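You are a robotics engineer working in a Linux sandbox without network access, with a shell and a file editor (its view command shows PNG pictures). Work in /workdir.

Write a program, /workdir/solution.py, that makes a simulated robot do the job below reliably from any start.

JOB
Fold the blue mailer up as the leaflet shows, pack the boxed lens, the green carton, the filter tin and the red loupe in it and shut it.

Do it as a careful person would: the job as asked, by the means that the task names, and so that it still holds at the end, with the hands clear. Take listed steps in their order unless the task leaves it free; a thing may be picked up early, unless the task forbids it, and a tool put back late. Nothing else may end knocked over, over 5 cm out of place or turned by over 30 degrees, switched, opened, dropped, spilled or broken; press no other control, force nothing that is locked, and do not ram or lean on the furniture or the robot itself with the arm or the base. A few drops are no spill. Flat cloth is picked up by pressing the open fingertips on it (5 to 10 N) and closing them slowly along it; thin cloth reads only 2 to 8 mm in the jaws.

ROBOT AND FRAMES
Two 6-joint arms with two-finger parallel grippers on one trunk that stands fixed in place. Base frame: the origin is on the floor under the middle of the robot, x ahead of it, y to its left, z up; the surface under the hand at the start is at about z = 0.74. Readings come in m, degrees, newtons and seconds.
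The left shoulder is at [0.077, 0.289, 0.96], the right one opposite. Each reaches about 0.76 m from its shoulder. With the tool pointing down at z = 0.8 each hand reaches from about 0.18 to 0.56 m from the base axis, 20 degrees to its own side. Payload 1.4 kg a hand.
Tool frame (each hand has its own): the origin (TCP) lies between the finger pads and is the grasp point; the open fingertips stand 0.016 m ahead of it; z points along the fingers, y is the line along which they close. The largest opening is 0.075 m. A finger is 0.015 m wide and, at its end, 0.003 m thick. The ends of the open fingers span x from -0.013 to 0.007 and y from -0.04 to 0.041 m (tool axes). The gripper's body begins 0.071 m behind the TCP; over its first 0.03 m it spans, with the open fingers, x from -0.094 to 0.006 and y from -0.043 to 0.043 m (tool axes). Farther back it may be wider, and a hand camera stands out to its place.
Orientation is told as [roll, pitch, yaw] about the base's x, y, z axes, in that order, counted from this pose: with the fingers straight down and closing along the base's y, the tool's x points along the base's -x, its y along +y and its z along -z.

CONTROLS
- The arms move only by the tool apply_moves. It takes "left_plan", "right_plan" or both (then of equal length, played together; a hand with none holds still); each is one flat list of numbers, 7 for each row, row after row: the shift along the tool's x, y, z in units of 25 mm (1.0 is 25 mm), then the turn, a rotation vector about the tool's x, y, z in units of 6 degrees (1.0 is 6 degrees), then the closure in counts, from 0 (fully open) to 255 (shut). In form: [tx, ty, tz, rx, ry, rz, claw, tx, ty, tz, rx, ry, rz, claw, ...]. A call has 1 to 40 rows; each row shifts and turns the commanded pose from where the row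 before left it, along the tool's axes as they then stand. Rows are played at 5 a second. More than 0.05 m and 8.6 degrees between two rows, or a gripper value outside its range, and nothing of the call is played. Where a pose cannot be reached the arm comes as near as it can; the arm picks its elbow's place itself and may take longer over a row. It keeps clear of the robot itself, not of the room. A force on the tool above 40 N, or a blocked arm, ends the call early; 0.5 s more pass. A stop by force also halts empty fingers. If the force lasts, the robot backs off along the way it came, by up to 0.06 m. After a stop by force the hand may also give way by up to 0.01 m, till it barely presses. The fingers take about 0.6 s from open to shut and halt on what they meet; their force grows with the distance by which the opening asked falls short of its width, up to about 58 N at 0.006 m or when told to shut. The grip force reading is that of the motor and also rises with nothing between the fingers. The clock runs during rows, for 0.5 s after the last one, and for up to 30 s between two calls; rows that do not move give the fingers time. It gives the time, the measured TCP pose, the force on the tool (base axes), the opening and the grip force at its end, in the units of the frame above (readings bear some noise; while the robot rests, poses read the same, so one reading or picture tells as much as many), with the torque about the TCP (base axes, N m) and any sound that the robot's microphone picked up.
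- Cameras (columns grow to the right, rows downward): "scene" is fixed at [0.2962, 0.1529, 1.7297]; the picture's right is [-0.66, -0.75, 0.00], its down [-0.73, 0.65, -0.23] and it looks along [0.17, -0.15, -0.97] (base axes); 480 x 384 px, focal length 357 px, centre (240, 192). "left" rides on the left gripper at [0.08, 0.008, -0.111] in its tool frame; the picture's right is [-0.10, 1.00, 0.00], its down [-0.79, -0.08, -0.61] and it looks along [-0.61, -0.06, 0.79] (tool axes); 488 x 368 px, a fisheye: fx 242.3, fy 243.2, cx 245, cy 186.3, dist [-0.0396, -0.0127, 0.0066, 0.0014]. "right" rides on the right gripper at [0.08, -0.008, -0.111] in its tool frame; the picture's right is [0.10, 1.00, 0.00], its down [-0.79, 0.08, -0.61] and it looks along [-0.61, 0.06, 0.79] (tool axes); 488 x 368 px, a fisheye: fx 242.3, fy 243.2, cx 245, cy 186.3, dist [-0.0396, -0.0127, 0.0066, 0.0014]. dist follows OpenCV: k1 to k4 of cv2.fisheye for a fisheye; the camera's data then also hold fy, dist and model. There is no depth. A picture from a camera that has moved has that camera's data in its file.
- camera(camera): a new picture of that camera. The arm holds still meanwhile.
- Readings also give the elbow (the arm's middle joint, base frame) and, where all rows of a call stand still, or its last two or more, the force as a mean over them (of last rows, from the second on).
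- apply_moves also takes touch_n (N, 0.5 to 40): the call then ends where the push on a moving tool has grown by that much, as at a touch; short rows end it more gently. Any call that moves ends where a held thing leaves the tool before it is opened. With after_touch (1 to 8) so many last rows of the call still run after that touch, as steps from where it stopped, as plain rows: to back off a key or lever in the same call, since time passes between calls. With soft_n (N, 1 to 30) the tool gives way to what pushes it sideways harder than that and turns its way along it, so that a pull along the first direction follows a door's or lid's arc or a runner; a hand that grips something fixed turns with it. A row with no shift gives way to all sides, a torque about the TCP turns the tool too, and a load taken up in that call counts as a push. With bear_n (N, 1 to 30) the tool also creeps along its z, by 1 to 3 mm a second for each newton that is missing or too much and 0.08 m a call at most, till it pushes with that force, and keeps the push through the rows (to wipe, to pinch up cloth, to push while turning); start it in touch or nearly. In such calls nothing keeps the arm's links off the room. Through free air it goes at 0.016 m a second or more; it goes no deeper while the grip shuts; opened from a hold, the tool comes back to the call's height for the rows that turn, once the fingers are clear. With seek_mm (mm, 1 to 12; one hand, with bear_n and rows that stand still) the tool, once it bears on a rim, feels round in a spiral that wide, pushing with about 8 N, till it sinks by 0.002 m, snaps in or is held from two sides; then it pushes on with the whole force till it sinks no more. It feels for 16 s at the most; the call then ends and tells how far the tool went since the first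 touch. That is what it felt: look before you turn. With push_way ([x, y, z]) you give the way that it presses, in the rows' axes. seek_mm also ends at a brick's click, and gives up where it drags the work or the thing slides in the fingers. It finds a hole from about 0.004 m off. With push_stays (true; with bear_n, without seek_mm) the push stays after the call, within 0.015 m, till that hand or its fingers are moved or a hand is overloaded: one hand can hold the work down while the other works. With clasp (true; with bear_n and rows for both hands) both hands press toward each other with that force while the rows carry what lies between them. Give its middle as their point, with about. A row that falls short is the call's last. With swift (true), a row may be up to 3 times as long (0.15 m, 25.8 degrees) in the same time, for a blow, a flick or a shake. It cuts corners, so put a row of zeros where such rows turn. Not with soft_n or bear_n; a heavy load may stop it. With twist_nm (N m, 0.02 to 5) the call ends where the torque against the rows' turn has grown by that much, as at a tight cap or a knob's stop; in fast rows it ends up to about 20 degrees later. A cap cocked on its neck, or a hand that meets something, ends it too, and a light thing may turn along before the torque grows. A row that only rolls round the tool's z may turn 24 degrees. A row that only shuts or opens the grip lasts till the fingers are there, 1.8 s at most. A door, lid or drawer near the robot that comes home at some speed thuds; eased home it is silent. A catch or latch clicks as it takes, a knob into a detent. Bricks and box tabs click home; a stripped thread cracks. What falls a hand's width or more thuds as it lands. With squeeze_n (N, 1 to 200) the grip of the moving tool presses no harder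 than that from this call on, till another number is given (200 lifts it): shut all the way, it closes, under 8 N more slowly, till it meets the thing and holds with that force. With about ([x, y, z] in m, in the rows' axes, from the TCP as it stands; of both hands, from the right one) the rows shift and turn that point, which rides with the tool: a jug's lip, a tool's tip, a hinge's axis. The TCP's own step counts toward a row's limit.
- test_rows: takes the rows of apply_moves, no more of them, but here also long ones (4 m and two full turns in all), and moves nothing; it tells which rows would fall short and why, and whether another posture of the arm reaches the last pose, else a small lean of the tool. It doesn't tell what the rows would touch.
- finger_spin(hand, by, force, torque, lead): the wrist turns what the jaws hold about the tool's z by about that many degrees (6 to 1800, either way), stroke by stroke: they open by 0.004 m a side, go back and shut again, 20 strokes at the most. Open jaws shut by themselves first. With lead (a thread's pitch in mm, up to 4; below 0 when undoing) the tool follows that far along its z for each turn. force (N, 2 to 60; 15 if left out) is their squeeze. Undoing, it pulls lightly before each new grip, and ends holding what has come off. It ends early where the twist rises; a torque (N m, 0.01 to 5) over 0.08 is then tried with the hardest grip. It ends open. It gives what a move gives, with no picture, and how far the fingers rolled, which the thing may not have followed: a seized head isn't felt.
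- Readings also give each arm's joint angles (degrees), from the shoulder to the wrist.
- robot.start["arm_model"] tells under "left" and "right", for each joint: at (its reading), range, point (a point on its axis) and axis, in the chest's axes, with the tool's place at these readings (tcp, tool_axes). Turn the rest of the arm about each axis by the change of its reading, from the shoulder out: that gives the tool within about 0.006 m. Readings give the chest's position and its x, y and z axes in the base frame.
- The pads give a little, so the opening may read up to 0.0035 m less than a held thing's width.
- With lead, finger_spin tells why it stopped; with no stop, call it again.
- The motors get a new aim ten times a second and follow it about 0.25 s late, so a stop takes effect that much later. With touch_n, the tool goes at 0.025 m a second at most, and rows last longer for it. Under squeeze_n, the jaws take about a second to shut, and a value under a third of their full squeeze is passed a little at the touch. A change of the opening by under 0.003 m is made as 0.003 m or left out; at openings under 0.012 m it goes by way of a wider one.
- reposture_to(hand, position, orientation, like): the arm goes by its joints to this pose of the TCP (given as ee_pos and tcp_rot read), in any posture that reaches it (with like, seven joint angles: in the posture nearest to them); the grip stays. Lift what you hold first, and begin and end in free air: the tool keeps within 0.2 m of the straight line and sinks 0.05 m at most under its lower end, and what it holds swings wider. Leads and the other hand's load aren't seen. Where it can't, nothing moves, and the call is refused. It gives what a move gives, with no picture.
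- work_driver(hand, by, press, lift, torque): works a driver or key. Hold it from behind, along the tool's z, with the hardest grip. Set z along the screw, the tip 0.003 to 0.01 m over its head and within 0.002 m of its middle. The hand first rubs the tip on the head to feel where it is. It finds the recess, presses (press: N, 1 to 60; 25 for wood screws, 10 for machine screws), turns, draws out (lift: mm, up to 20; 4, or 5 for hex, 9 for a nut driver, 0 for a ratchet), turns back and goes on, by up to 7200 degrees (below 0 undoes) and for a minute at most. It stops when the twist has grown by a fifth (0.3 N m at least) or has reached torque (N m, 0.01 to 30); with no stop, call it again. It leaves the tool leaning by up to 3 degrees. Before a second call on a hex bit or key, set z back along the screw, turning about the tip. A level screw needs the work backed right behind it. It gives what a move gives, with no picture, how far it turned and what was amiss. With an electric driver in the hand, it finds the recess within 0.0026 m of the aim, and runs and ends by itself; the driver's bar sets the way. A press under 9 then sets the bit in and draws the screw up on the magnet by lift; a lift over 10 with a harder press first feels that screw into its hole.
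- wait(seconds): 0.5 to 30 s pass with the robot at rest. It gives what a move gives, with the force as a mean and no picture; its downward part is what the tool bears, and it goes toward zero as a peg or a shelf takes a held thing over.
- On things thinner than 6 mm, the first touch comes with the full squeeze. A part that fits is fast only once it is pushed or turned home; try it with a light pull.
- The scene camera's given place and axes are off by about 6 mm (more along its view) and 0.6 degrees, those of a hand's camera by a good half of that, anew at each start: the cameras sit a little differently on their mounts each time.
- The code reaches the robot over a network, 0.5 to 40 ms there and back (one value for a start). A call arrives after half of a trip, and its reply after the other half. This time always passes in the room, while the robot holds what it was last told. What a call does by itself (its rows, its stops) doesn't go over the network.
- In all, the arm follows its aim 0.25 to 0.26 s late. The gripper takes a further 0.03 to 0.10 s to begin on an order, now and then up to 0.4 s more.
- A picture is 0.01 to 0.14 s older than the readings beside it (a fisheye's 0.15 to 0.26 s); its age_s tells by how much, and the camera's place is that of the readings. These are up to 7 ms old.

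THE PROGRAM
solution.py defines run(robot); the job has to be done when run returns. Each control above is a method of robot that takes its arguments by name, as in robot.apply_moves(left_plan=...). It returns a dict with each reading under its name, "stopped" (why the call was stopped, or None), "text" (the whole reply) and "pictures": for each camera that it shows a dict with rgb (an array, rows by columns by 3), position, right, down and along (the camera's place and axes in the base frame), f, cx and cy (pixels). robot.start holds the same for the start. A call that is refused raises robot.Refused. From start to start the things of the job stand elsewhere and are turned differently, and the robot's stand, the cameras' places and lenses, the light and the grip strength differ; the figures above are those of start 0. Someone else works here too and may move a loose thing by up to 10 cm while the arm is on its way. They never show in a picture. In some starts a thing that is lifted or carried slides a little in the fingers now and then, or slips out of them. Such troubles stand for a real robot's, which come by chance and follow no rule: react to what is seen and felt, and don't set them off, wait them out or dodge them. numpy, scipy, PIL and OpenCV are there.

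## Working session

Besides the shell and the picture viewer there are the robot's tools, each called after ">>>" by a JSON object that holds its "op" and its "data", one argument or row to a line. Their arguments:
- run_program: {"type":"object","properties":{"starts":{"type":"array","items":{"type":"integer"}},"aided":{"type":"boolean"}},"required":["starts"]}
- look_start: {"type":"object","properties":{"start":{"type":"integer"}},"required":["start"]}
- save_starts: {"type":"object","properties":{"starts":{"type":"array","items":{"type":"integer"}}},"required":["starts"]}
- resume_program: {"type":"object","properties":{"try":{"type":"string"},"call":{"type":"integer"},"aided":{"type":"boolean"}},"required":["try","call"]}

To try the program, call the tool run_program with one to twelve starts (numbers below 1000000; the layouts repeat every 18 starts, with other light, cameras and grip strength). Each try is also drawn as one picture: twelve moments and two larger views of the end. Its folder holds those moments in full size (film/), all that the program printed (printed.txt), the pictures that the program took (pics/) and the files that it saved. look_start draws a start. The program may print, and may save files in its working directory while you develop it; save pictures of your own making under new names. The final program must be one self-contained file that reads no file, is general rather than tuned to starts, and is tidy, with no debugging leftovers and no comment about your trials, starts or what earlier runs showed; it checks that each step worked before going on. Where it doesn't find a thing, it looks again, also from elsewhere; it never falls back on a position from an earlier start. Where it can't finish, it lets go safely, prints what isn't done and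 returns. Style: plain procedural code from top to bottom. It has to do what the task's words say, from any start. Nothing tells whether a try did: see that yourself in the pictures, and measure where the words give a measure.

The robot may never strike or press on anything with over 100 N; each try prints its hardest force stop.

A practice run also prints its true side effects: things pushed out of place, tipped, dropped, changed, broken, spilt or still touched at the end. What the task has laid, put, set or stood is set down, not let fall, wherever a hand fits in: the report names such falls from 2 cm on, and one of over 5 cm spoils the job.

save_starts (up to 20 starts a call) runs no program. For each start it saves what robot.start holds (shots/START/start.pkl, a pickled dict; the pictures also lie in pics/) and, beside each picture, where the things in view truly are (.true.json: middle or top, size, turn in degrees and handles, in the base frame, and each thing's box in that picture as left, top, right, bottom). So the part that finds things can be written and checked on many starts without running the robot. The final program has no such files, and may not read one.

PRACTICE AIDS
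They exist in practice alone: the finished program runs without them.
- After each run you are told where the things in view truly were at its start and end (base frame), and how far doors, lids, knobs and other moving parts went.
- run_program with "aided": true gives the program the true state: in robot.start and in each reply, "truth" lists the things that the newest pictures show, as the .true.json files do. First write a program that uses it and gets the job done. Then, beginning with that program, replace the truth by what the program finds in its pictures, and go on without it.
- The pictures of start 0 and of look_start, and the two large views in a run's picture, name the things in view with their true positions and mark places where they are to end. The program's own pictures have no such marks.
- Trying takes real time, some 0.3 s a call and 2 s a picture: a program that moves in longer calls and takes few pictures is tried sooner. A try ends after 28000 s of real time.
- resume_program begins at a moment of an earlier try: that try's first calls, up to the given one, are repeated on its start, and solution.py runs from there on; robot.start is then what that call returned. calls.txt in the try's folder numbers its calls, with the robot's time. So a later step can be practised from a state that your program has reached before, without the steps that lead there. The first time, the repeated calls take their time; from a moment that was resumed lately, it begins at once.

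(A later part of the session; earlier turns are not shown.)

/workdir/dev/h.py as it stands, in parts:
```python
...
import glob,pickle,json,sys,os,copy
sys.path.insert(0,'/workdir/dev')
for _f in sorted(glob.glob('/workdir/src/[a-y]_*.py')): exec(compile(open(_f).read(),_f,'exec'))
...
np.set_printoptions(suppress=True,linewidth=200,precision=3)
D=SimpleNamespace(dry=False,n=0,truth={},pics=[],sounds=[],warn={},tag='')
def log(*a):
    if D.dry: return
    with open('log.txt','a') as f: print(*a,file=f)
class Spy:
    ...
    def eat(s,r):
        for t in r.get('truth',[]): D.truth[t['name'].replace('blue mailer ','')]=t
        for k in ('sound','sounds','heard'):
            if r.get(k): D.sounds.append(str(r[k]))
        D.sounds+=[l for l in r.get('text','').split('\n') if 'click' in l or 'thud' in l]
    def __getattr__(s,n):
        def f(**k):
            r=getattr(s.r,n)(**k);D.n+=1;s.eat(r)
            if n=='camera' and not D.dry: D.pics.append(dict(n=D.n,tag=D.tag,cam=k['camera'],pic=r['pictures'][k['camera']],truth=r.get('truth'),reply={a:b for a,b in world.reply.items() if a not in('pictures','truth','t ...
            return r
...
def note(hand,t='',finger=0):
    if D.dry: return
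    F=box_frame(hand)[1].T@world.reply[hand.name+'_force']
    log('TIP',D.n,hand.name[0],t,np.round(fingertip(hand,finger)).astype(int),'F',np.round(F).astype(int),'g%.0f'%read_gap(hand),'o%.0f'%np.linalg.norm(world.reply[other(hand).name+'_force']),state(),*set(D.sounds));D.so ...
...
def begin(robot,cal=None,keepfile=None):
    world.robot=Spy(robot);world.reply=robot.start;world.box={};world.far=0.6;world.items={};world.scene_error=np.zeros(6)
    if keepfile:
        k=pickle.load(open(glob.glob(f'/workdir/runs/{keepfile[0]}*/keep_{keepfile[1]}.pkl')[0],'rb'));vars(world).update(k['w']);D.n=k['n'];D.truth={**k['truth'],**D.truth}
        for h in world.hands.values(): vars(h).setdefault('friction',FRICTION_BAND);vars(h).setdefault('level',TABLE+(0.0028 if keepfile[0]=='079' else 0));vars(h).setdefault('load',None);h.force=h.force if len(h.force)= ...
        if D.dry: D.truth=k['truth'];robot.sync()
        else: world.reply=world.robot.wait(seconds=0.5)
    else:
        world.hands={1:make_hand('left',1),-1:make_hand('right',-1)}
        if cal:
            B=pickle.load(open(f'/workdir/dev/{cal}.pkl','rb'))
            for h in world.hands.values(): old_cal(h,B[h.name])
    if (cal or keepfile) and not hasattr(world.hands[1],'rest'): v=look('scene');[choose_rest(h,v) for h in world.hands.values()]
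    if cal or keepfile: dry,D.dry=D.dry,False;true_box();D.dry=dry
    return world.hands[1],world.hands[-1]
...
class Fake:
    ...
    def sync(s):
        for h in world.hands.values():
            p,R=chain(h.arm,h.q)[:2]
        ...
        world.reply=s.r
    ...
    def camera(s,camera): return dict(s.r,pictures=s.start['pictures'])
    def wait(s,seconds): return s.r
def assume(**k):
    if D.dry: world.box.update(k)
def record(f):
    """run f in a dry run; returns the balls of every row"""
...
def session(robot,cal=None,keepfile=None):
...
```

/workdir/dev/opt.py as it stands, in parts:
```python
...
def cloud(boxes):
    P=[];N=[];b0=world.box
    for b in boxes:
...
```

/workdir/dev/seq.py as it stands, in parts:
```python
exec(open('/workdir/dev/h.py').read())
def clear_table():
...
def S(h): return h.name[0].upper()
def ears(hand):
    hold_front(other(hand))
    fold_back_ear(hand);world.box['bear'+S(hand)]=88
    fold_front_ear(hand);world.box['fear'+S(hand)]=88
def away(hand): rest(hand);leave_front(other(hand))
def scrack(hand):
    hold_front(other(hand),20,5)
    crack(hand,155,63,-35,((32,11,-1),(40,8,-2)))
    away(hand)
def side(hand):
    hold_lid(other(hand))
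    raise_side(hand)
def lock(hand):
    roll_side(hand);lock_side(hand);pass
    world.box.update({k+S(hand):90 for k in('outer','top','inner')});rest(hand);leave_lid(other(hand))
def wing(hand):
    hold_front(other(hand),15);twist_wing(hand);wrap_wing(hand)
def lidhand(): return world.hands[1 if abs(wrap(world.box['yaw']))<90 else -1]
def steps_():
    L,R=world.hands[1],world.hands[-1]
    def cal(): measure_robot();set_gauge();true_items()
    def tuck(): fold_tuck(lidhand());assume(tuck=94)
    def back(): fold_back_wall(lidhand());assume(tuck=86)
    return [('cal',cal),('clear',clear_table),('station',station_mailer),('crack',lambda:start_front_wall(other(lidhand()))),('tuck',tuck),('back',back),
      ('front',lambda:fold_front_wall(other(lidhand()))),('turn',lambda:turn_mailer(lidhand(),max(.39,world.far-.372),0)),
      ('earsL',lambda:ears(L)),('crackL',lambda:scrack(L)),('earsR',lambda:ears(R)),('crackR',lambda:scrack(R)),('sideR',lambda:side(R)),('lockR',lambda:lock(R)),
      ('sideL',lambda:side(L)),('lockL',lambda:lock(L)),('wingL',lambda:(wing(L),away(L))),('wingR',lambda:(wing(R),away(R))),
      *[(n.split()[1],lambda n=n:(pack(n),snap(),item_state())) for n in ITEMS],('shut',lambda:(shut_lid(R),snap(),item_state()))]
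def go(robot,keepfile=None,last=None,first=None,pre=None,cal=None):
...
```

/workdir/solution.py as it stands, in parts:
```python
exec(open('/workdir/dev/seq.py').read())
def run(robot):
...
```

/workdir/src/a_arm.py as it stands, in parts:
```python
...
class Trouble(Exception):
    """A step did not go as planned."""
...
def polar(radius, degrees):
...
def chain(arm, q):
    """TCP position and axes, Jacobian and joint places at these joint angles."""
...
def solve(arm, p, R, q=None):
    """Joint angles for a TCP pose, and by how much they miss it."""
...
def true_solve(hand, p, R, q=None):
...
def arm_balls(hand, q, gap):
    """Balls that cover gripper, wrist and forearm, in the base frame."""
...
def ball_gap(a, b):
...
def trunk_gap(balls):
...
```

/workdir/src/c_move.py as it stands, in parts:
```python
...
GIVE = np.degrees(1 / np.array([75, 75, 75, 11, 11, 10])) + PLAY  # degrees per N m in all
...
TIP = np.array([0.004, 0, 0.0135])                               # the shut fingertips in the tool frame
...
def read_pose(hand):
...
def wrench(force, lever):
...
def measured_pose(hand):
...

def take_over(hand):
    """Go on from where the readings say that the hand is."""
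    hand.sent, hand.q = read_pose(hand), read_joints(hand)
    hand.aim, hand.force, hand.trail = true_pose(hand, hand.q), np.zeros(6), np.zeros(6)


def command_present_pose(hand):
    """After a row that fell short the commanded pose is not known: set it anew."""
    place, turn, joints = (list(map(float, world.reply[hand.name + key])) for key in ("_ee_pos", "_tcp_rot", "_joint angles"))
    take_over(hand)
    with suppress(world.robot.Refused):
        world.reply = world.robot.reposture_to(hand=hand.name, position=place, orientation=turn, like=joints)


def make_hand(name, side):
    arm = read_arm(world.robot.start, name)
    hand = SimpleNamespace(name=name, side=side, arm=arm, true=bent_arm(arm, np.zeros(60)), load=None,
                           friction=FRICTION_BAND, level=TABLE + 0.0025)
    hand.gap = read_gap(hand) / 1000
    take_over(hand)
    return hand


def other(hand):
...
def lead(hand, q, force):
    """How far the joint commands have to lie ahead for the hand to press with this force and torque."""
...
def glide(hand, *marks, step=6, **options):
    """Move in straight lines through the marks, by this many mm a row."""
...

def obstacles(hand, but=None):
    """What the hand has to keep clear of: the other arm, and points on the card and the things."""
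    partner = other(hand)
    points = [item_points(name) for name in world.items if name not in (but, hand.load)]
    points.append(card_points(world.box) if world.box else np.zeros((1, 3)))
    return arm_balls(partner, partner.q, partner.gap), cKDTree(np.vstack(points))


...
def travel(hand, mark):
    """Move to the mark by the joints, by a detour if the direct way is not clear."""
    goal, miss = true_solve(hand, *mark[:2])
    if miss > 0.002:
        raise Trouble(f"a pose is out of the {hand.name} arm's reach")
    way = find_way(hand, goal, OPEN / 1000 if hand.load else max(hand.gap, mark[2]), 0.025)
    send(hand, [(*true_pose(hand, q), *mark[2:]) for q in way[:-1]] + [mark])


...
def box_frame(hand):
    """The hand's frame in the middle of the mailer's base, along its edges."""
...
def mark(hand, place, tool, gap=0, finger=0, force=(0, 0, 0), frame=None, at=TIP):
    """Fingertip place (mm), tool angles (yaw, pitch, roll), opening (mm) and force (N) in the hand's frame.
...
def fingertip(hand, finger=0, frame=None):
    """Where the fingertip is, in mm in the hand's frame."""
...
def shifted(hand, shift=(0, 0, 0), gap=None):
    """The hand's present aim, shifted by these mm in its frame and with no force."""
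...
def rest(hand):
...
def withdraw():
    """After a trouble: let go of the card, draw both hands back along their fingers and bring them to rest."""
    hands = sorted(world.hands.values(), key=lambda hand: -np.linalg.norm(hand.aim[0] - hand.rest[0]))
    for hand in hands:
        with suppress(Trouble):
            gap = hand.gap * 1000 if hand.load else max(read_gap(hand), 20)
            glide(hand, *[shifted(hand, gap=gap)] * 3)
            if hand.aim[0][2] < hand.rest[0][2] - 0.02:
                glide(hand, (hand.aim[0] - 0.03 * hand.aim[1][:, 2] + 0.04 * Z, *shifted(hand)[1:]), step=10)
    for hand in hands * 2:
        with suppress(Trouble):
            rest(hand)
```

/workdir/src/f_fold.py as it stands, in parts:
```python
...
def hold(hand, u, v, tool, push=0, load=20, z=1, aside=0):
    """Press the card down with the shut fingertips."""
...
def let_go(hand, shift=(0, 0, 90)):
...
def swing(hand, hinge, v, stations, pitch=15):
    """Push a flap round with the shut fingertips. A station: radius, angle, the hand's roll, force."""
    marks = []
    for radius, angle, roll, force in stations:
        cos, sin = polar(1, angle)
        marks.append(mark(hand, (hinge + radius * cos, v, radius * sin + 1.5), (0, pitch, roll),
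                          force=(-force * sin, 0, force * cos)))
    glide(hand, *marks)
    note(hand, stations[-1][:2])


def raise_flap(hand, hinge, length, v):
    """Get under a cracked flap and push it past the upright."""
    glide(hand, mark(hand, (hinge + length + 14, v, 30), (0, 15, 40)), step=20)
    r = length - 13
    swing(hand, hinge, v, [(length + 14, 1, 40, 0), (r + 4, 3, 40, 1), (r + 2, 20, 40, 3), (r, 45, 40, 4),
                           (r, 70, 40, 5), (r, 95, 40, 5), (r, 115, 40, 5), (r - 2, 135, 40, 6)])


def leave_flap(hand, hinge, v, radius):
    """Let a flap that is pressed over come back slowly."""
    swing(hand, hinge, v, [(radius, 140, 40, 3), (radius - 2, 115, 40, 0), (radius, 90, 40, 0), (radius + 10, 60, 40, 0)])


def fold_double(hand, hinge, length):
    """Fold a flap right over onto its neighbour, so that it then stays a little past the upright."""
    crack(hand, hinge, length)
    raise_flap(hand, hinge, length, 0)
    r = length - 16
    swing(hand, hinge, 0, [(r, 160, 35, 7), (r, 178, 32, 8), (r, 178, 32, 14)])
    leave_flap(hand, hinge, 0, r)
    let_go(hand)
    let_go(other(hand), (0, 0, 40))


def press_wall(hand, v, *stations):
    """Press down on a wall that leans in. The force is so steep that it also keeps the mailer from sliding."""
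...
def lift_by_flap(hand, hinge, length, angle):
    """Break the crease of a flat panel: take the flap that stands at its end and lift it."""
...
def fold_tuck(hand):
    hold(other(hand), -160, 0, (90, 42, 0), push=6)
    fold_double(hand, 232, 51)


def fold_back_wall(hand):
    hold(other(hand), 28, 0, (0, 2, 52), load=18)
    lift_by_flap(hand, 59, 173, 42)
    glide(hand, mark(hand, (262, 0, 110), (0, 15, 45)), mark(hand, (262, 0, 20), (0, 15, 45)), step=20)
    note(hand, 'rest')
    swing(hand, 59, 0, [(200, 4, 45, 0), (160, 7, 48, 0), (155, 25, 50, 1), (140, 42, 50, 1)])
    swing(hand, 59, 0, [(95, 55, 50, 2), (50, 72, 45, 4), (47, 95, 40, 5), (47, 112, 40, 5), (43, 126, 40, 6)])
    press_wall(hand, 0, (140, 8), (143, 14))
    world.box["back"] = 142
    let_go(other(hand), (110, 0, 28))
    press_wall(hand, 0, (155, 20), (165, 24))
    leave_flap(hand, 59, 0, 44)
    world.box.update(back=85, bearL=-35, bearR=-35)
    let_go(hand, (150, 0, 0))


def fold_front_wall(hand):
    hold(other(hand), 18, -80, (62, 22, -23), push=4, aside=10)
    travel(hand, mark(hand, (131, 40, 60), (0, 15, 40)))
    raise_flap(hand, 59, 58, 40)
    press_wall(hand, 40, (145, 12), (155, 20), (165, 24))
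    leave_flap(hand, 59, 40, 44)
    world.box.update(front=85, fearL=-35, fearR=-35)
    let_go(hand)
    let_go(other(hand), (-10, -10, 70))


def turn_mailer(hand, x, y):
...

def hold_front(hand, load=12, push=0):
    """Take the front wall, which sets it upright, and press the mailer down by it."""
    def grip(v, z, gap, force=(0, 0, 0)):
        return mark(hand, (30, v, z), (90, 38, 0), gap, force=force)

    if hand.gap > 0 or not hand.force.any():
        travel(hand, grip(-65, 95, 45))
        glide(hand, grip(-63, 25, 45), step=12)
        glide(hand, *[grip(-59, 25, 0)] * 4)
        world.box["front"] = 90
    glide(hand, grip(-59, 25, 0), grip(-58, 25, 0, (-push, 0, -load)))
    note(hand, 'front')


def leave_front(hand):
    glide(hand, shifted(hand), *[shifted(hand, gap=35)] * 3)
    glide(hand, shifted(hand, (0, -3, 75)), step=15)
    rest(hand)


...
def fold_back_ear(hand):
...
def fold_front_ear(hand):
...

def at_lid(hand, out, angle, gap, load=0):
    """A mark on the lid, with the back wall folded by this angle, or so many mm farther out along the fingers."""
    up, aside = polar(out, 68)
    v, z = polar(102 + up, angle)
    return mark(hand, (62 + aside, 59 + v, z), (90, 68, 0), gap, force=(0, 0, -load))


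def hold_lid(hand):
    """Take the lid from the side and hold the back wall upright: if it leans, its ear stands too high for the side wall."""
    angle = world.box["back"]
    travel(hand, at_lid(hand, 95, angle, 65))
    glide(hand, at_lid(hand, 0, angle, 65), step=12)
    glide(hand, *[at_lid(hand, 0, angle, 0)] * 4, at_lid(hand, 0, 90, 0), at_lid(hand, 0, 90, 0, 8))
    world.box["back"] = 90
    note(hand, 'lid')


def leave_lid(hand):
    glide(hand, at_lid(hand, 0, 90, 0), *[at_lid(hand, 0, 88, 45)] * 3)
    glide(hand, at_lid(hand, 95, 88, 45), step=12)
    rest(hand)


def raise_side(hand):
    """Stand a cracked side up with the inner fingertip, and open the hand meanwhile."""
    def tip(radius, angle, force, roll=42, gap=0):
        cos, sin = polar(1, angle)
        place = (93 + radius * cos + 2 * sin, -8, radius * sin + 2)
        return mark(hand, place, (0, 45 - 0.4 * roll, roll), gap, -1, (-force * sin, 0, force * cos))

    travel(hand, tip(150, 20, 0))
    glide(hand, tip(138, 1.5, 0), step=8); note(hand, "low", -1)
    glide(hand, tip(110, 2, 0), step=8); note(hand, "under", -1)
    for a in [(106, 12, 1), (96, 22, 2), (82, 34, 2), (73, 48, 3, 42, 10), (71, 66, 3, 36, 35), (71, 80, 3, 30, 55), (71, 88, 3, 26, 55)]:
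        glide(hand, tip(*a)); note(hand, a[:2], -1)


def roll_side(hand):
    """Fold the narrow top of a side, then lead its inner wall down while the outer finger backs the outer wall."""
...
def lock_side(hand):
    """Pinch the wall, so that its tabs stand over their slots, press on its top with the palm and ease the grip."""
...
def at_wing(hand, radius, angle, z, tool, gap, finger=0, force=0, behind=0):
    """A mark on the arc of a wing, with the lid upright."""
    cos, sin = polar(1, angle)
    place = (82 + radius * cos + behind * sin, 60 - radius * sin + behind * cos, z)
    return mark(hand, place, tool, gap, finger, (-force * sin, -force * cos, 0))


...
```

```bash
cd /workdir
cat > /tmp/e.py <<'E'
import sys;sys.path.insert(0,'/workdir/dev');from ed import *
C='src/c_move.py';F='src/f_fold.py'
fun(C,'command_present_pose','''
def command(hand):
    """Tell the robot the pose that was last sent outright. Rows are only steps, and one that falls short shifts all after it."""
    p, R = hand.sent
    turn, joints = Rotation.from_matrix(R @ DOWN).as_euler("xyz", degrees=True), world.reply[hand.name + "_joint angles"]
    with suppress(world.robot.Refused):
        world.reply = world.robot.reposture_to(hand=hand.name, position=p.tolist(), orientation=turn.tolist(), like=list(map(float, joints)))
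''')
sub(C,'            command_present_pose(hand)\n','            take_over(hand)\n            command(hand)\n')
sub(C,'''for q in way[:-1]] + [mark])
''','''for q in way[:-1]] + [mark, mark])
    if np.linalg.norm(read_pose(hand)[0] - chain(hand.arm, hand.q)[0]) > 0.005:
        before = np.linalg.norm(read_pose(hand)[0] - chain(hand.arm, hand.q)[0])
        command(hand)
        log('TIP resync', hand.name, round(before * 1e3), round(np.linalg.norm(read_pose(hand)[0] - chain(hand.arm, hand.q)[0]) * 1e3))
''')
sub(C,'''def obstacles(''','''def follow(hand, *marks, most=8):
    """Lead the fingertips through the marks. Where they lag, push harder, by up to this many N."""
    extra = np.zeros(3)
    for p, R, gap, force in marks:
        for _ in range(3):
            glide(hand, (p, R, gap, force + wrench(extra, R @ TIP)))
            place, axes = measured_pose(hand)
            lag, J = p + R @ TIP - place - axes @ TIP, chain(hand.arm, hand.q)[2][:3]
            extra = extra + 0.8 * np.linalg.solve(J * np.radians(GIVE) @ J.T, lag)
            extra *= most / max(np.linalg.norm(extra), most)
            if np.linalg.norm(lag) < 0.004:
                break
        D.fine and note(hand, f'  lag {np.linalg.norm(lag) * 1e3:.0f} x{np.round(box_frame(hand)[1].T @ extra)}')


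def obstacles(''')
sub('dev/h.py',"D=SimpleNamespace(dry=False,","D=SimpleNamespace(fine=True,dry=False,")
sub('dev/h.py',"        D.sounds+=[l for l in r.get('text','').split('\\n') if 'click' in l or 'thud' in l]","""        D.sounds+=[l for l in r.get('text','').split('\\n') if 'click' in l or 'thud' in l]
        odd=[l for l in r.get('text','').split('\\n') if re.search('reach|short|near|stopp|limit|block|slower',l)]
        if odd: log('TIP ODD',D.n,' '.join(odd)[:260])""")
sub('dev/h.py',"    def wait(s,seconds): return s.r","    def wait(s,seconds): return s.r\n    def reposture_to(s,**k): s.sync();return s.r")
fun(F,'crack','''
def crack(hand, hinge, length, v=0):
    """Break the crease of a flap that lies flat: push on its edge with a pad and lift it by friction.

    The first lift is short. After it the edge stands higher on the pad, which gives the next one a better hold.
    """
    def pad(r, z, push=0, lift=0):
        return mark(hand, (hinge + r, v, z), (0, 0, 12), 57, 1, (-push, 0, lift))

    def raised(angle, push, lift):
        return pad(*polar(length - 2, angle), push, lift)

    travel(hand, pad(length + 9, 90))
    for top in (17, 34, 34, 34, 34):
        glide(hand, pad(length + 9, 15), step=20)
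        glide(hand, pad(length + 9, 0), pad(length + 5, 0, 0, -4), *(pad(length - 2, 0, push, -4) for push in (3, 5, 8, 12)),
              raised(7, 12, 0), raised(13, 12, 2), raised(21, 11, 3), step=4)
        lift = 3
        for _ in range(6):
            r, _, z = fingertip(hand, 1) - [hinge, 0, 0]
            angle, held = np.degrees(np.arctan2(z, r)), length - 14 < np.hypot(r, z) < length + 8 and r > 0.4 * length
            note(hand, f'top {top} lift {lift} angle {angle:.0f} {held}', 1)
            if angle > top or not held:
                break
            lift += 1
            glide(hand, raised(angle + 10, np.interp(angle, (18, 34), (11, 5)), lift * np.interp(angle, (18, 34), (1, 0.5))), step=4)
        glide(hand, pad(r + 3, z, 2), pad(length + 20, z + 5), step=8)
        if held and angle > 30:
            glide(hand, pad(length + 25, 80), step=20)
            return
    raise Trouble("a crease does not give way")
''')
fun(F,'swing','''
def on_arc(hand, hinge, v, stations):
    """Marks for shut fingertips that push a flap round. A station: radius, angle, the hand's roll, force."""
    marks = []
    for radius, angle, roll, force in stations:
        cos, sin = polar(1, angle)
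        marks.append(mark(hand, (hinge + radius * cos, v, radius * sin + 1.5), (0, 15, roll), force=(-force * sin, 0, force * cos)))
    return marks
''')
fun(F,'raise_flap','''
def raise_flap(hand, hinge, length, v):
    """Get under a cracked flap and push it past the upright."""
    r = length - 12
    glide(hand, mark(hand, (hinge + length + 14, v, 30), (0, 15, 40)), step=20)
    glide(hand, *on_arc(hand, hinge, v, [(length + 14, 2, 40, 0)]))
    follow(hand, *on_arc(hand, hinge, v, [(length + 10, 2, 40, 0), (r + 3, 4, 40, 1), (r + 2, 20, 40, 3), (r, 45, 40, 4), (r, 68, 40, 5),
                                          (r, 88, 40, 5), (r, 106, 40, 5), (r, 122, 40, 6), (r, 138, 40, 6)]))
''')
fun(F,'leave_flap','''
def leave_flap(hand, hinge, v, radius):
    """Let a flap that is pressed over come back slowly."""
    glide(hand, *on_arc(hand, hinge, v, [(radius, 130, 40, 3), (radius - 2, 110, 40, 0), (radius, 85, 40, 0), (radius + 10, 50, 40, 0)]))
    note(hand, 'left')
''')
sub(F,"    swing(hand, hinge, 0, [(r, 160, 35, 7), (r, 178, 32, 8), (r, 178, 32, 14)])\n","    glide(hand, *on_arc(hand, hinge, 0, [(r, 160, 35, 8), (r, 178, 32, 9), (r, 178, 32, 14)]))\n    note(hand, 'pressed')\n")
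fun(F,'fold_back_wall','''
def fold_back_wall(hand):
    """Fold the back wall well over. It springs back till the lid leans out of the way."""
    hold(other(hand), 28, 0, (0, 2, 52), load=18, push=2)
    lift_by_flap(hand, 59, 173, 42)
    glide(hand, mark(hand, (262, 0, 110), (0, 15, 45)), mark(hand, (262, 0, 20), (0, 15, 45)), step=20)
    glide(hand, *on_arc(hand, 59, 0, [(200, 4, 45, 0), (160, 7, 48, 0), (155, 25, 50, 1), (140, 42, 50, 1), (95, 55, 50, 2)]))
    follow(hand, *on_arc(hand, 59, 0, [(52, 70, 45, 4), (48, 90, 40, 5), (48, 106, 40, 5), (48, 120, 40, 6), (47, 132, 40, 6)]))
    leave_flap(hand, 59, 0, 46)
    world.box["back"] = 72
    let_go(hand, (150, 0, 0))
    let_go(other(hand), (60, 0, 60))
''')
fun(F,'raise_side','''
def at_side(hand, radius, angle, force=0, roll=42, gap=0, v=-8):
    """A mark for the inner fingertip under a side that is turned up by this angle."""
    cos, sin = polar(1, angle)
    place = (93 + radius * cos + 2 * sin, v, radius * sin + 2)
    return mark(hand, place, (0, 45 - 0.4 * roll, roll), gap, -1, (-force * sin, 0, force * cos))


def crease_side(hand):
    """Break the three creases of a side. The other hand lifts the mailer for the fingertips to get under it."""
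    travel(hand, at_side(hand, 150, 20, v=-25))
    hold_front(other(hand), 0, lift=24)
    follow(hand, at_side(hand, 138, 1.5, v=-25), at_side(hand, 112, 2, v=-25), at_side(hand, 110, 8, v=-22))
    hold_front(other(hand), 20, 3)
    follow(hand, at_side(hand, 106, 16, 1, v=-18), at_side(hand, 100, 32, 2, v=-12), at_side(hand, 96, 50, 2),
           at_side(hand, 94, 70, 2), at_side(hand, 94, 88, 2), at_side(hand, 94, 98, 3), at_side(hand, 94, 106, 4), most=6)
    glide(hand, *(at_side(hand, 94, angle) for angle in (90, 60, 30)), at_side(hand, 150, 25))
    note(hand, 'creased')


def raise_side(hand):
    """Stand a creased side up with the inner fingertip, and open the hand meanwhile."""
    travel(hand, at_side(hand, 150, 15))
    glide(hand, at_side(hand, 110, 15), at_side(hand, 84, 30, 1))
    follow(hand, at_side(hand, 73, 48, 2, 42, 10), at_side(hand, 71, 66, 2, 36, 35), at_side(hand, 71, 80, 3, 30, 55), most=4)
    glide(hand, at_side(hand, 71, 88, 3, 26, 55))
    note(hand, 'raised', -1)
''')
fun(F,'hold_front','''
def hold_front(hand, load=12, push=0, lift=0):
    """Take the front wall, which sets it upright, and press the mailer down by it, or lift it by so many mm."""
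    def grip(v, z, gap, force=(0, 0, 0)):
        return mark(hand, (30, v, z), (90, 38, 0), gap, force=force)

    if hand.load != "front":
        travel(hand, grip(-65, 95, 45))
        glide(hand, grip(-63, 25, 45), step=12)
        glide(hand, *[grip(-59, 25, 0)] * 4)
        world.box["front"], hand.load = 90, "front"
    glide(hand, grip(-59, 25 + lift, 0), grip(-58, 25 + lift, 0, (-push, 0, -load)))
    note(hand, 'front')
''')
sub(F,'''def leave_front(hand):
''','''def leave_front(hand):
    hand.holds = None
''')
sub(F,'if hand.load != "front":','if not hand.holds:');sub(F,'world.box["front"], hand.load = 90, "front"','world.box["front"], hand.holds = 90, "front"')
sub(C,'load=None,\n','load=None, holds=None,\n')
sub(C,"    for hand in hands:\n        with suppress(Trouble):\n","    for hand in hands:\n        hand.holds = None\n        with suppress(Trouble):\n")
sub('dev/h.py',"vars(h).setdefault('load',None);","vars(h).setdefault('load',None);vars(h).setdefault('holds',None);")
sub(F,'''    glide(hand, *marks)
    note(hand, 'ear')''','''    glide(hand, marks[0])
    follow(hand, *marks[1:], most=5)''')
sub(F,'def at_lid(hand, out, angle, gap, load=0):','def at_lid(hand, out, angle, gap, force=(0, 0, 0)):')
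sub(F,'(90, 68, 0), gap, force=(0, 0, -load))','(90, 68, 0), gap, force=force)')
sub(F,'def hold_lid(hand):','def hold_lid(hand, push=0):')
sub(F,'at_lid(hand, 0, 90, 0), at_lid(hand, 0, 90, 0, 8))\n    world.box["back"] = 90','at_lid(hand, 0, 88, 0), at_lid(hand, 0, 88, 0, (-push, 0, -12)))\n    world.box["back"] = 88')
fun(F,'leave_lid','''
def leave_lid(hand, angle):
    """Let the back wall come back to about this angle, and let go."""
    glide(hand, at_lid(hand, 0, 88, 0), *[at_lid(hand, 0, angle, 50)] * 3)
    glide(hand, at_lid(hand, 95, angle, 50), step=12)
    world.box["back"] = angle
    rest(hand)
''')
sub(F,'''    place = (82 + radius * cos + behind * sin, 60 - radius * sin + behind * cos, z)''','''    lean = z / np.tan(np.radians(world.box["back"]))
    place = (82 + radius * cos + behind * sin, 60 + lean - radius * sin + behind * cos, z)''')
s=open('/workdir/dev/seq.py').read()
a=s.index('def ears(hand)');b=s.index('def wing(hand)')
s=s[:a]+'''def away(hand): rest(hand);leave_front(other(hand))
def bear(hand):
    a=world.box['back'];hold_lid(other(hand));fold_back_ear(hand);world.box['bear'+S(hand)]=88;rest(hand);leave_lid(other(hand),a)
def fear(hand):
    hold_front(other(hand));fold_front_ear(hand);world.box['fear'+S(hand)]=88
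def screase(hand):
    crease_side(hand);world.box.update({'outer'+S(hand):45,'top'+S(hand):7,'inner'+S(hand):7});away(hand)
def side(hand):
    hold_lid(other(hand),2)
    raise_side(hand)
def lock(hand):
    roll_side(hand)
    if fingertip(hand,-1)[2]>24 and not D.dry: raise Trouble('jam')
    lock_side(hand)
    world.box.update({k+S(hand):90 for k in('outer','top','inner')});rest(hand);leave_lid(other(hand),85)
'''+s[b:]
a=s.index("      ('earsL',");b=s.index("      *[(n.split()")
s=s[:a]+"""      *[(f.__name__+S(h),lambda f=f,h=h:f(h)) for h in(R,L) for f in(bear,fear,screase,side,lock)],('wingL',lambda:(wing(L),away(L))),('wingR',lambda:(wing(R),away(R))),
"""+s[b:]
open('/workdir/dev/seq.py','w').write(s)
E
python3 /tmp/e.py; grep -n "swing(" src/*.py; cat > /tmp/t.py <<'E'
exec(open('/workdir/dev/opt.py').read())
with session(Fake(4),keepfile=('093_start4','back')) as (L,R):
    world.box.update(x=.39,y=-.02,yaw=-10,back=72,bearL=0,bearR=0)
    hand=R
    for wv in (0,20):
      def f():
        travel(hand, mark(hand, (131, wv, 60), (0, 15, 40)))
        raise_flap(hand, 59, 58, wv)
        press_wall(hand, wv, (145, 12), (155, 20), (165, 24))
      path=record(f);P=np.vstack(path[::3]);glide(R,shifted(R,(80,0,80)))
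      T=cloud([dict(back=b,front=fr,fearL=e,fearR=e) for b,fr,e in((66,90,0),(72,130,0),(78,165,-30))])
      res=[]
      for u,v in ((22,0),(22,-20),(32,0),(32,-20),(22,-40)):
       for tool in itertools.product((0,20,40,60,90),(5,15,25,35),(-20,-10,0,10)):
        g=[]
        for z in(1,30):
            m=mark(L,(u,v,z),tool);q,e=true_solve(L,*m[:2])
            if e>1e-3: g=[-99];break
            B=arm_balls(L,q,0);d,i=T[0].query(B[:,:3]);d-=B[:,3];g+=[d.min()*1e3+3,ball_gap(B,P)*1e3-5,trunk_gap(arm_balls(L,q+lead(L,q,wrench(-20*Z,m[1]@TIP)),0))*1e3]
        res.append((round(min(g)),u,v,tool,np.round(g),T[1][i[d.argmin()]]))
      for r in sorted(res,key=lambda r:-r[0])[:6]: print(wv,*r)
E
time python3 /tmp/t.py
```

```text
0 11 22 -40 (40, 35, -20) [15. 11. 25. 13. 13. 26.] wingL
0 4 22 -40 (20, 35, -10) [15.  4.  4. 19. 11.  5.] tuck
0 3 22 -40 (20, 35, -20) [12.  5.  3. 27.  5.  4.] front
0 0 32 -20 (20, 35, -10) [ 0.  1. 22.  0.  9. 23.] tuck
0 0 22 -40 (40, 25, -20) [11. -0. 36.  8.  3. 37.] wingL
0 -1 22 -20 (0, 35, 0) [-1.  6.  8.  1. 18. 10.] tuck
20 7 32 -20 (20, 35, -20) [ 8.  7. 21. 22.  8. 22.] wingL
20 7 22 -40 (40, 35, -20) [15.  7. 25. 13.  9. 26.] wingL
20 5 22 -20 (20, 35, -20) [12.  5. 20. 27.  5. 21.] front
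20 4 22 -20 (20, 35, -10) [ 9.  4. 21.  8. 11. 22.] tuck
20 4 32 -20 (0, 35, -10) [16.  4. 14. 17. 11. 15.] tuck
20 4 22 -40 (20, 35, -10) [15. 21.  4. 19. 26.  5.] tuck
real	0m7.149s
user	0m6.931s
sys	0m0.270s
```

```bash
cd /workdir; cat > /tmp/e.py <<'E'
import sys;sys.path.insert(0,'/workdir/dev');from ed import *
F='src/f_fold.py'
fun(F,'fold_front_wall','''
def fold_front_wall(hand):
    hold(other(hand), 22, -40, (40, 35, -20), push=4, aside=10)
    travel(hand, mark(hand, (131, 0, 60), (0, 15, 40)))
    raise_flap(hand, 59, 58, 0)
    press_wall(hand, 0, (145, 12), (155, 20), (165, 24))
    leave_flap(hand, 59, 0, 44)
    world.box.update(front=85, fearL=-35, fearR=-35)
    let_go(hand)
    let_go(other(hand), (-10, -10, 70))
''')
sub('dev/seq.py',"assume(tuck=86)","assume(tuck=80)")
sub('dev/seq.py',"('turn',lambda:turn_mailer","('turn',lambda:turn_mailer")
E
python3 /tmp/e.py; cat > solution.py <<'E'
exec(open('/workdir/dev/seq.py').read())
def run(robot): go(robot,('094_start14','station'),last='wingR')
if __name__=='__main__': run(Fake(14))
E
cd /tmp && time python3 /workdir/solution.py | cut -c1-200 | sed 's/array//;s/  */ /g;s/near//' | grep -v "R', '" | tr '\n' ' '
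```

```text
  ('tuck', 'l', 'cmdother') (4, ([247, 0, 29]))   ('tuck', 'l', 'other') (19, ([241, 0, 38]))   ('back', 'r', 'front') (-1, ([28, 0, 1]))   ('back', 'l', 'tuck') (-4, ([216, 0, 26]))   ('front', 'r', 'other') (14, ([15, 0, 13]))   ('turn', 'l', 'front') (-4, ([-62, -28, 28]))   ('turn', 'l', 'wingL') (-17, ([ -1, -73, 32]))   ('turn', 'l', 'lid') (-4, ([ 21, -73, 28]))   ('bearL', 'r', 'wingR') (-10, ([ 62, 63, 102]))   ('bearL', 'l', 'bearL') (-8, ([126, 51, 18]))   ('bearL', 'r', 'lid') (-5, ([ 62, 63, 102]))   ('fearL', 'r', 'front') (-7, ([ 30, -58, 25]))   ('fearL', 'l', 'fearL') (-8, ([123, -76, 18]))   ('screaseL', 'r', 'front') (-7, ([ 30, -58, 25]))   ('sideL', 'r', 'wingR') (-10, ([ 62, 63, 102]))   ('sideL', 'l', 'innerL') (-7, ([147, -8, 53]))   ('lockL', 'l', 'innerL') (-9, ([106, 0, 58]))   ('lockL', 'l', 'tuck') (-11, ([78, 14, 46]))   ('lockL', 'l', 'bearL') (-8, ([90, 14, 14]))   ('lockL', 'l', 'trunk') (11, ([110, -56, 108]))   ('lockL', 'r', 'lid') (-5, ([ 62, 63, 102]))   ('lockL', 'r', 'wingR') (-3, ([ 62, 68, 102]))   ('wingL', 'r', 'front') (-7, ([ 30, -58, 25]))   ('wingL', 'l', 'wingL') (-11, ([ 55, 64, 102])) 
real	0m20.029s
user	0m20.068s
sys	0m0.120s
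```

```bash
cd /workdir; sed -i 's/hold(other(hand), -160, 0, (90, 42, 0), push=6)/hold(other(hand), -150, 0, (90, 45, 0), push=6)/' src/f_fold.py; cat > solution.py <<'E'
exec(open('/workdir/dev/seq.py').read())
def run(robot): go(robot,last='wingR')
E
cat > s.sh <<'E'
#!/bin/bash
# s.sh RUN: one-line summaries
for d in /workdir/runs/$1*; do echo "# ${d##*/}"; grep -h TIP $d/log.txt | sed 's/TIP //; s/  */ /g; s/\[ /[/g' | grep -E "keep|FAIL|retry|click|ODD|resync" | cut -c1-${2:-230} | sed 's/== keep //; s/call //' | awk '/FAIL|ODD|retry/{printf "\n  %s\n",$0;next}{printf "%s|",$0}'; echo; done
E
chmod +x s.sh
```

```text
(no output)
```

>>> {"op": "run_program", "data": {
  "starts": [14,7,1,0],
  "aided": true
}}

```text
start 14: the program ran to its end; ended at 825 s after 423 calls; force stops 0; side effects: mailer lid is still touched; mailer left dust is still touched; mailer right inner is still touched; mailer flap is still touched; picture: runs/096_start14/film.png
truly, at the start (base frame, m): blue mailer middle [0.432, -0.122, 0.741], turned 0.0 degrees; boxed lens middle [0.39, 0.236, 0.753], turned -85.0 degrees; blue mailer inside top [0.432, -0.118, 0.743], turned 0.0 degrees; green carton middle [0.289, 0.302, 0.751], turned -104.0 degrees; filter tin middle [0.349, -0.301, 0.75], turned 94.0 degrees; red loupe middle [0.322, -0.437, 0.754], turned 65.0 degrees; blue mailer left lid wing middle [0.328, 0.054, 0.741], turned to 0.0 degrees (shut 90.0, open 0.0); blue mailer left back ear middle [0.316, -0.035, 0.741], turned to 0.0 degrees (shut 90.0, open 0.0); blue mailer left front ear middle [0.316, -0.209, 0.741], turned to -0.0 degrees (shut 90.0, open 0.0); blue mailer left wall top middle [0.277, -0.122, 0.741], turned to -0.0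 degrees (shut 90.0, open 0.0); blue mailer left outer wall middle [0.309, -0.122, 0.741], turned to -0.0 degrees (shut 90.0, open 0.0); blue mailer left inner wall middle [0.245, -0.122, 0.741], turned to -0.0 degrees (shut 90.0, open 0.0); blue mailer lid middle [0.432, 0.053, 0.741], turned to -0.0 degrees (shut 90.0, open 0.0); blue mailer back wall middle [0.432, -0.034, 0.741], turned to -0.0 degrees (shut 90.0, open 0.0); blue mailer tuck flap middle [0.431, 0.135, 0.741], turned to -0.0 degrees (shut 90.0, open 0.0); blue mailer front wall middle [0.432, -0.21, 0.741], turned to 0.0 degrees (shut 90.0, open 0.0)
truly, at the end (base frame, m): blue mailer middle [0.397, -0.005, 0.744], turned -90.0 degrees; boxed lens middle [0.463, 0.388, 0.753], turned 58.0 degrees; blue mailer inside top [0.401, -0.005, 0.745], turned -90.0 degrees; green carton middle [0.583, 0.386, 0.751], turned 148.0 degrees; filter tin middle [0.502, -0.414, 0.75], turned 144.0 degrees; red loupe middle [0.322, -0.437, 0.754], turned 65.0 degrees; blue mailer right outer wall middle [0.397, -0.098, 0.776], turned to 89.0 degrees (shut 90.0, open 0.0); blue mailer right inner wall middle [0.397, -0.082, 0.776], turned to 62.5 degrees (shut 90.0, open 0.0); blue mailer left lid wing middle [0.458, 0.101, 0.858], turned to -1.0 degrees (shut 90.0, open 0.0); blue mailer right wall top middle [0.397, -0.095, 0.804], turned to 97.8 degrees (shut 90.0, open 0.0); blue mailer right front ear middle [0.362, -0.094, 0.776], turned to 89.4 degrees (shut 90.0, open 0.0); blue mailer lid middle [0.457, -0.003, 0.859], turned to 1.8 degrees (shut 90.0, open 0.0); blue mailer left back ear middle [0.458, 0.111, 0.769], turned to -0.0 degrees (shut 90.0, open 0.0); blue mailer right lid wing middle [0.456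, -0.106, 0.863], turned to 0.1 degrees (shut 90.0, open 0.0); blue mailer back wall middle [0.457, -0.005, 0.773], turned to 89.0 degrees (shut 90.0, open 0.0); blue mailer tuck flap middle [0.431, -0.001, 0.91], turned to 103.5 degrees (shut 90.0, open 0.0)
truly, parts that move: blue mailer left lid wing turns from 90 (shut) to 0 (open) degrees: 0 at the start, -1.4 to 0.1 on the way, -1 at the end; blue mailer left back ear turns from 90 (shut) to 0 (open) degrees: 0 at the start, 0 to 0 on the way, -0 at the end; blue mailer left front ear turns from 90 (shut) to 0 (open) degrees: -0 at the start, -78.9 to -0 on the way, -37.8 at the end; blue mailer left wall top turns from 90 (shut) to 0 (open) degrees: -0 at the start, -0.2 to 0.5 on the way, 0.5 at the end; blue mailer left outer wall turns from 90 (shut) to 0 (open) degrees: -0 at the start, -0 to 0.6 on the way, 0.3 at the end; blue mailer left inner wall turns from 90 (shut) to 0 (open) degrees: -0 at the start, -0.1 to 0.5 on the way, 0.4 at the end; blue mailer lid turns from 90 (shut) to 0 (open) degrees: -0 at the start, -0 to 11.4 on the way, 1.8 at the end; blue mailer back wall turns from 90 (shut) to 0 (open) degrees: -0 at the start, -0.1 to 132.7 on the way, 89 at the end

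start 7: the program ran to its end; ended at 881 s after 452 calls; force stops 1, the hardest at 40 N; side effects: mailer lid is still touched; mailer left dust is still touched; mailer right inner is still touched; mailer flap is still touched; picture: runs/096_start7/film.png
truly, at the start (base frame, m): blue mailer middle [0.346, -0.045, 0.741], turned -90.0 degrees; boxed lens middle [0.488, 0.225, 0.753], turned 117.0 degrees; blue mailer inside top [0.35, -0.045, 0.743], turned -90.0 degrees; green carton middle [0.392, 0.282, 0.751], turned 154.0 degrees; filter tin middle [0.4, -0.363, 0.75], turned -111.0 degrees; red loupe middle [0.481, -0.302, 0.754], turned 150.0 degrees; blue mailer right inner wall middle [0.345, -0.232, 0.741], turned to 0.0 degrees (shut 90.0, open 0.0); blue mailer right wall top middle [0.345, -0.2, 0.741], turned to 0.0 degrees (shut 90.0, open 0.0); blue mailer right outer wall middle [0.346, -0.168, 0.741], turned to -0.0 degrees (shut 90.0, open 0.0); blue mailer right back ear middle [0.432, -0.162, 0.741], turned to 0.0 degrees (shut 90.0, open 0.0); blue mailer right front ear middle [0.259, -0.161, 0.741], turned to -0.0 degrees (shut 90.0, open 0.0); blue mailer right lid wing middle [0.521, -0.149, 0.741], turned to 0.0 degrees (shut 90.0, open 0.0); blue mailer left front ear middle [0.26, 0.071, 0.741], turned to -0.0 degrees (shut 90.0, open 0.0); blue mailer left outer wall middle [0.347, 0.077, 0.741], turned to -0.0 degrees (shut 90.0, open 0.0); blue mailer left wall top middle [0.347, 0.11, 0.741], turned to 0.0 degrees (shut 90.0, open 0.0); blue mailer back wall middle [0.434, -0.046, 0.741], turned to -0.0 degrees (shut 90.0, open 0.0)
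truly, at the end (base frame, m): blue mailer middle [0.4, 0.005, 0.745], turned -88.0 degrees; boxed lens middle [0.442, 0.406, 0.753], turned -119.0 degrees; blue mailer inside top [0.404, 0.006, 0.746], turned -88.0 degrees; green carton middle [0.565, 0.41, 0.751], turned -149.0 degrees; filter tin middle [0.4, -0.363, 0.75], turned -111.0 degrees; red loupe middle [0.524, -0.394, 0.754], turned -151.0 degrees; blue mailer right outer wall middle [0.404, -0.087, 0.777], turned to 89.0 degrees (shut 90.0, open 0.0); blue mailer right inner wall middle [0.403, -0.071, 0.778], turned to 63.8 degrees (shut 90.0, open 0.0); blue mailer right back ear middle [0.437, -0.082, 0.776], turned to 89.4 degrees (shut 90.0, open 0.0); blue mailer left lid wing middle [0.456, 0.115, 0.858], turned to -1.2 degrees (shut 90.0, open 0.0); blue mailer right wall top middle [0.404, -0.083, 0.805], turned to 96.9 degrees (shut 90.0, open 0.0); blue mailer right front ear middle [0.369, -0.085, 0.777], turned to 89.4 degrees (shut 90.0, open 0.0); blue mailer lid middle [0.459, 0.011, 0.86], turned to 2.5 degrees (shut 90.0, open 0.0); blue mailer left back ear middle [0.456, 0.125, 0.768], turned to 0.1 degrees (shut 90.0, open 0.0); blue mailer right lid wing middle [0.463, -0.092, 0.865], turned to 0.1 degrees (shut 90.0, open 0.0); blue mailer back wall middle [0.46, 0.009, 0.774], turned to 88.9 degrees (shut 90.0, open 0.0)
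truly, parts that move: blue mailer right inner wall turns from 90 (shut) to 0 (open) degrees: 0 at the start, 0 to 63.8 on the way, 63.8 at the end; blue mailer right wall top turns from 90 (shut) to 0 (open) degrees: 0 at the start, 0 to 97 on the way, 96.9 at the end; blue mailer right outer wall turns from 90 (shut) to 0 (open) degrees: -0 at the start, -0 to 91 on the way, 89 at the end; blue mailer right back ear turns from 90 (shut) to 0 (open) degrees: 0 at the start, -0.1 to 172 on the way, 89.4 at the end; blue mailer right front ear turns from 90 (shut) to 0 (open) degrees: -0 at the start, -78 to 170.4 on the way, 89.4 at the end; blue mailer right lid wing turns from 90 (shut) to 0 (open) degrees: 0 at the start, 0 to 0.1 on the way, 0.1 at the end; blue mailer left front ear turns from 90 (shut) to 0 (open) degrees: -0 at the start, -78 to 0.1 on the way, -36.4 at the end; blue mailer left outer wall turns from 90 (shut) to 0 (open) degrees: -0 at the start, -0 to 0.8 on the way, 0.4 at the end

start 1: the program ran to its end; ended at 985 s after 475 calls; force stops 0; side effects: mailer lid is still touched; mailer left dust is still touched; mailer right inner is still touched; mailer flap is still touched; picture: runs/096_start1/film.png
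truly, at the start (base frame, m): blue mailer middle [0.426, 0.044, 0.741], turned 145.0 degrees; boxed lens middle [0.304, 0.465, 0.753], turned 174.0 degrees; blue mailer inside top [0.424, 0.041, 0.743], turned 145.0 degrees; green carton middle [0.387, 0.293, 0.751], turned -65.0 degrees; filter tin middle [0.238, -0.251, 0.75], turned 77.0 degrees; red loupe middle [0.368, -0.317, 0.754], turned 46.0 degrees; blue mailer right lid wing middle [0.24, -0.039, 0.741], turned to 0.0 degrees (shut 90.0, open 0.0); blue mailer lid middle [0.325, -0.098, 0.741], turned to -0.0 degrees (shut 90.0, open 0.0); blue mailer right back ear middle [0.281, 0.041, 0.741], turned to 0.0 degrees (shut 90.0, open 0.0); blue mailer right wall top middle [0.3, 0.134, 0.741], turned to 0.0 degrees (shut 90.0, open 0.0); blue mailer right inner wall middle [0.274, 0.152, 0.741], turned to 0.0 degrees (shut 90.0, open 0.0); blue mailer tuck flap middle [0.277, -0.165, 0.741], turned to -0.0 degrees (shut 90.0, open 0.0); blue mailer right outer wall middle [0.326, 0.115, 0.741], turned to -0.0 degrees (shut 90.0, open 0.0); blue mailer back wall middle [0.375, -0.028, 0.741], turned to -0.0 degrees (shut 90.0, open 0.0); blue mailer right front ear middle [0.382, 0.182, 0.741], turned to -0.0 degrees (shut 90.0, open 0.0); blue mailer left lid wing middle [0.408, -0.159, 0.741], turned to 0.0 degrees (shut 90.0, open 0.0)
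truly, at the end (base frame, m): blue mailer middle [0.392, -0.001, 0.744], turned -89.0 degrees; boxed lens middle [0.304, 0.465, 0.753], turned 174.0 degrees; green carton middle [0.459, 0.395, 0.751], turned -61.0 degrees; filter tin middle [0.442, -0.409, 0.75], turned 156.0 degrees; red loupe middle [0.382, -0.406, 0.754], turned 155.0 degrees; blue mailer right back ear middle [0.426, -0.09, 0.775], turned to 89.4 degrees (shut 90.0, open 0.0); blue mailer right outer wall middle [0.393, -0.094, 0.776], turned to 89.0 degrees (shut 90.0, open 0.0); blue mailer right inner wall middle [0.393, -0.078, 0.777], turned to 62.4 degrees (shut 90.0, open 0.0); blue mailer left lid wing middle [0.451, 0.106, 0.858], turned to -1.2 degrees (shut 90.0, open 0.0); blue mailer right wall top middle [0.393, -0.091, 0.804], turned to 98.0 degrees (shut 90.0, open 0.0); blue mailer right front ear middle [0.358, -0.091, 0.776], turned to 89.4 degrees (shut 90.0, open 0.0); blue mailer lid middle [0.452, 0.002, 0.86], turned to 0.5 degrees (shut 90.0, open 0.0); blue mailer right lid wing middle [0.453, -0.101, 0.864], turned to 0.1 degrees (shut 90.0, open 0.0); blue mailer back wall middle [0.451, 0.0, 0.773], turned to 89.2 degrees (shut 90.0, open 0.0); blue mailer tuck flap middle [0.428, 0.004, 0.91], turned to 104.8 degrees (shut 90.0, open 0.0); blue mailer front wall middle [0.331, -0.001, 0.773], turned to 86.8 degrees (shut 90.0, open 0.0)
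truly, parts that move: blue mailer right lid wing turns from 90 (shut) to 0 (open) degrees: 0 at the start, 0 to 0.1 on the way, 0.1 at the end; blue mailer lid turns from 90 (shut) to 0 (open) degrees: -0 at the start, -2.9 to 11.7 on the way, 0.5 at the end; blue mailer right back ear turns from 90 (shut) to 0 (open) degrees: 0 at the start, -1.3 to 172 on the way, 89.4 at the end; blue mailer right wall top turns from 90 (shut) to 0 (open) degrees: 0 at the start, -0.1 to 98.4 on the way, 98 at the end; blue mailer right inner wall turns from 90 (shut) to 0 (open) degrees: 0 at the start, 0 to 62.4 on the way, 62.4 at the end; blue mailer tuck flap turns from 90 (shut) to 0 (open) degrees: -0 at the start, -0 to 172 on the way, 104.8 at the end; blue mailer right outer wall turns from 90 (shut) to 0 (open) degrees: -0 at the start, -0 to 90.8 on the way, 89 at the end; blue mailer back wall turns from 90 (shut) to 0 (open) degrees: -0 at the start, -0.2 to 134.9 on the way, 89.2 at the end

start 0: the program ran to its end; ended at 737 s after 363 calls; force stops 0; side effects: none; picture: runs/096_start0/film.png
truly, at the start (base frame, m): blue mailer middle [0.554, -0.024, 0.741], turned 78.0 degrees; boxed lens middle [0.384, 0.222, 0.753], turned -65.0 degrees; blue mailer inside top [0.55, -0.023, 0.743], turned 78.0 degrees; green carton middle [0.519, 0.338, 0.751], turned 26.0 degrees; filter tin middle [0.403, -0.342, 0.75], turned 164.0 degrees; red loupe middle [0.544, -0.312, 0.754], turned -17.0 degrees; blue mailer right lid wing middle [0.402, 0.113, 0.741], turned to 0.0 degrees (shut 90.0, open 0.0); blue mailer tuck flap middle [0.302, 0.028, 0.741], turned to -0.0 degrees (shut 90.0, open 0.0); blue mailer lid middle [0.383, 0.011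, 0.741], turned to -0.0 degrees (shut 90.0, open 0.0); blue mailer right back ear middle [0.492, 0.107, 0.741], turned to 0.0 degrees (shut 90.0, open 0.0); blue mailer left lid wing middle [0.361, -0.09, 0.741], turned to 0.0 degrees (shut 90.0, open 0.0); blue mailer back wall middle [0.467, -0.006, 0.741], turned to -0.0 degrees (shut 90.0, open 0.0); blue mailer left back ear middle [0.446, -0.12, 0.741], turned to 0.0 degrees (shut 90.0, open 0.0); blue mailer right outer wall middle [0.578, 0.096, 0.741], turned to -0.0 degrees (shut 90.0, open 0.0); blue mailer right wall top middle [0.585, 0.128, 0.741], turned to 0.0 degrees (shut 90.0, open 0.0); blue mailer right inner wall middle [0.591, 0.159, 0.741], turned to 0.0 degrees (shut 90.0, open 0.0)
truly, at the end (base frame, m): blue mailer middle [0.395, 0.027, 0.795], turned -15.0 degrees; boxed lens middle [0.39, 0.397, 0.753], turned -31.0 degrees; blue mailer inside top [0.395, 0.03, 0.792], turned -15.0 degrees; green carton middle [0.519, 0.338, 0.751], turned 26.0 degrees; filter tin middle [0.369, -0.41, 0.75], turned -37.0 degrees; red loupe middle [0.552, -0.415, 0.754], turned -46.0 degrees; blue mailer left lid wing middle [0.332, 0.192, 0.742], turned to 0.0 degrees (shut 90.0, open 0.0); blue mailer tuck flap middle [0.446, 0.222, 0.767], turned to 85.6 degrees (shut 90.0, open 0.0); blue mailer lid middle [0.431, 0.165, 0.742], turned to 0.5 degrees (shut 90.0, open 0.0); blue mailer left back ear middle [0.296, 0.11, 0.742], turned to 0.0 degrees (shut 90.0, open 0.0); blue mailer left inner wall middle [0.214, 0.075, 0.795], turned to -0.1 degrees (shut 90.0, open 0.0); blue mailer left wall top middle [0.245, 0.067, 0.795], turned to -0.1 degrees (shut 90.0, open 0.0); blue mailer left front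 ear middle [0.277, 0.037, 0.874], turned to -0.1 degrees (shut 90.0, open 0.0); blue mailer left outer wall middle [0.276, 0.059, 0.795], turned to 0.1 degrees (shut 90.0, open 0.0); blue mailer back wall middle [0.409, 0.081, 0.742], turned to 62.7 degrees (shut 90.0, open 0.0); blue mailer right lid wing middle [0.531, 0.139, 0.742], turned to 1.2 degrees (shut 90.0, open 0.0)
truly, parts that move: blue mailer right lid wing turns from 90 (shut) to 0 (open) degrees: 0 at the start, 0 to 1.3 on the way, 1.2 at the end; blue mailer tuck flap turns from 90 (shut) to 0 (open) degrees: -0 at the start, -0 to 172 on the way, 85.6 at the end; blue mailer lid turns from 90 (shut) to 0 (open) degrees: -0 at the start, -0.1 to 11.3 on the way, 0.5 at the end; blue mailer right back ear turns from 90 (shut) to 0 (open) degrees: 0 at the start, 0 to 1.3 on the way, 0.1 at the end; blue mailer left lid wing turns from 90 (shut) to 0 (open) degrees: 0 at the start, -0.1 to 0.1 on the way, 0 at the end; blue mailer back wall turns from 90 (shut) to 0 (open) degrees: -0 at the start, -0.1 to 133 on the way, 62.7 at the end; blue mailer left back ear turns from 90 (shut) to 0 (open) degrees: 0 at the start, 0 to 0 on the way, 0 at the end; blue mailer right outer wall turns from 90 (shut) to 0 (open) degrees: -0 at the start, -0 to 1 on the way, -0 at the end
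```

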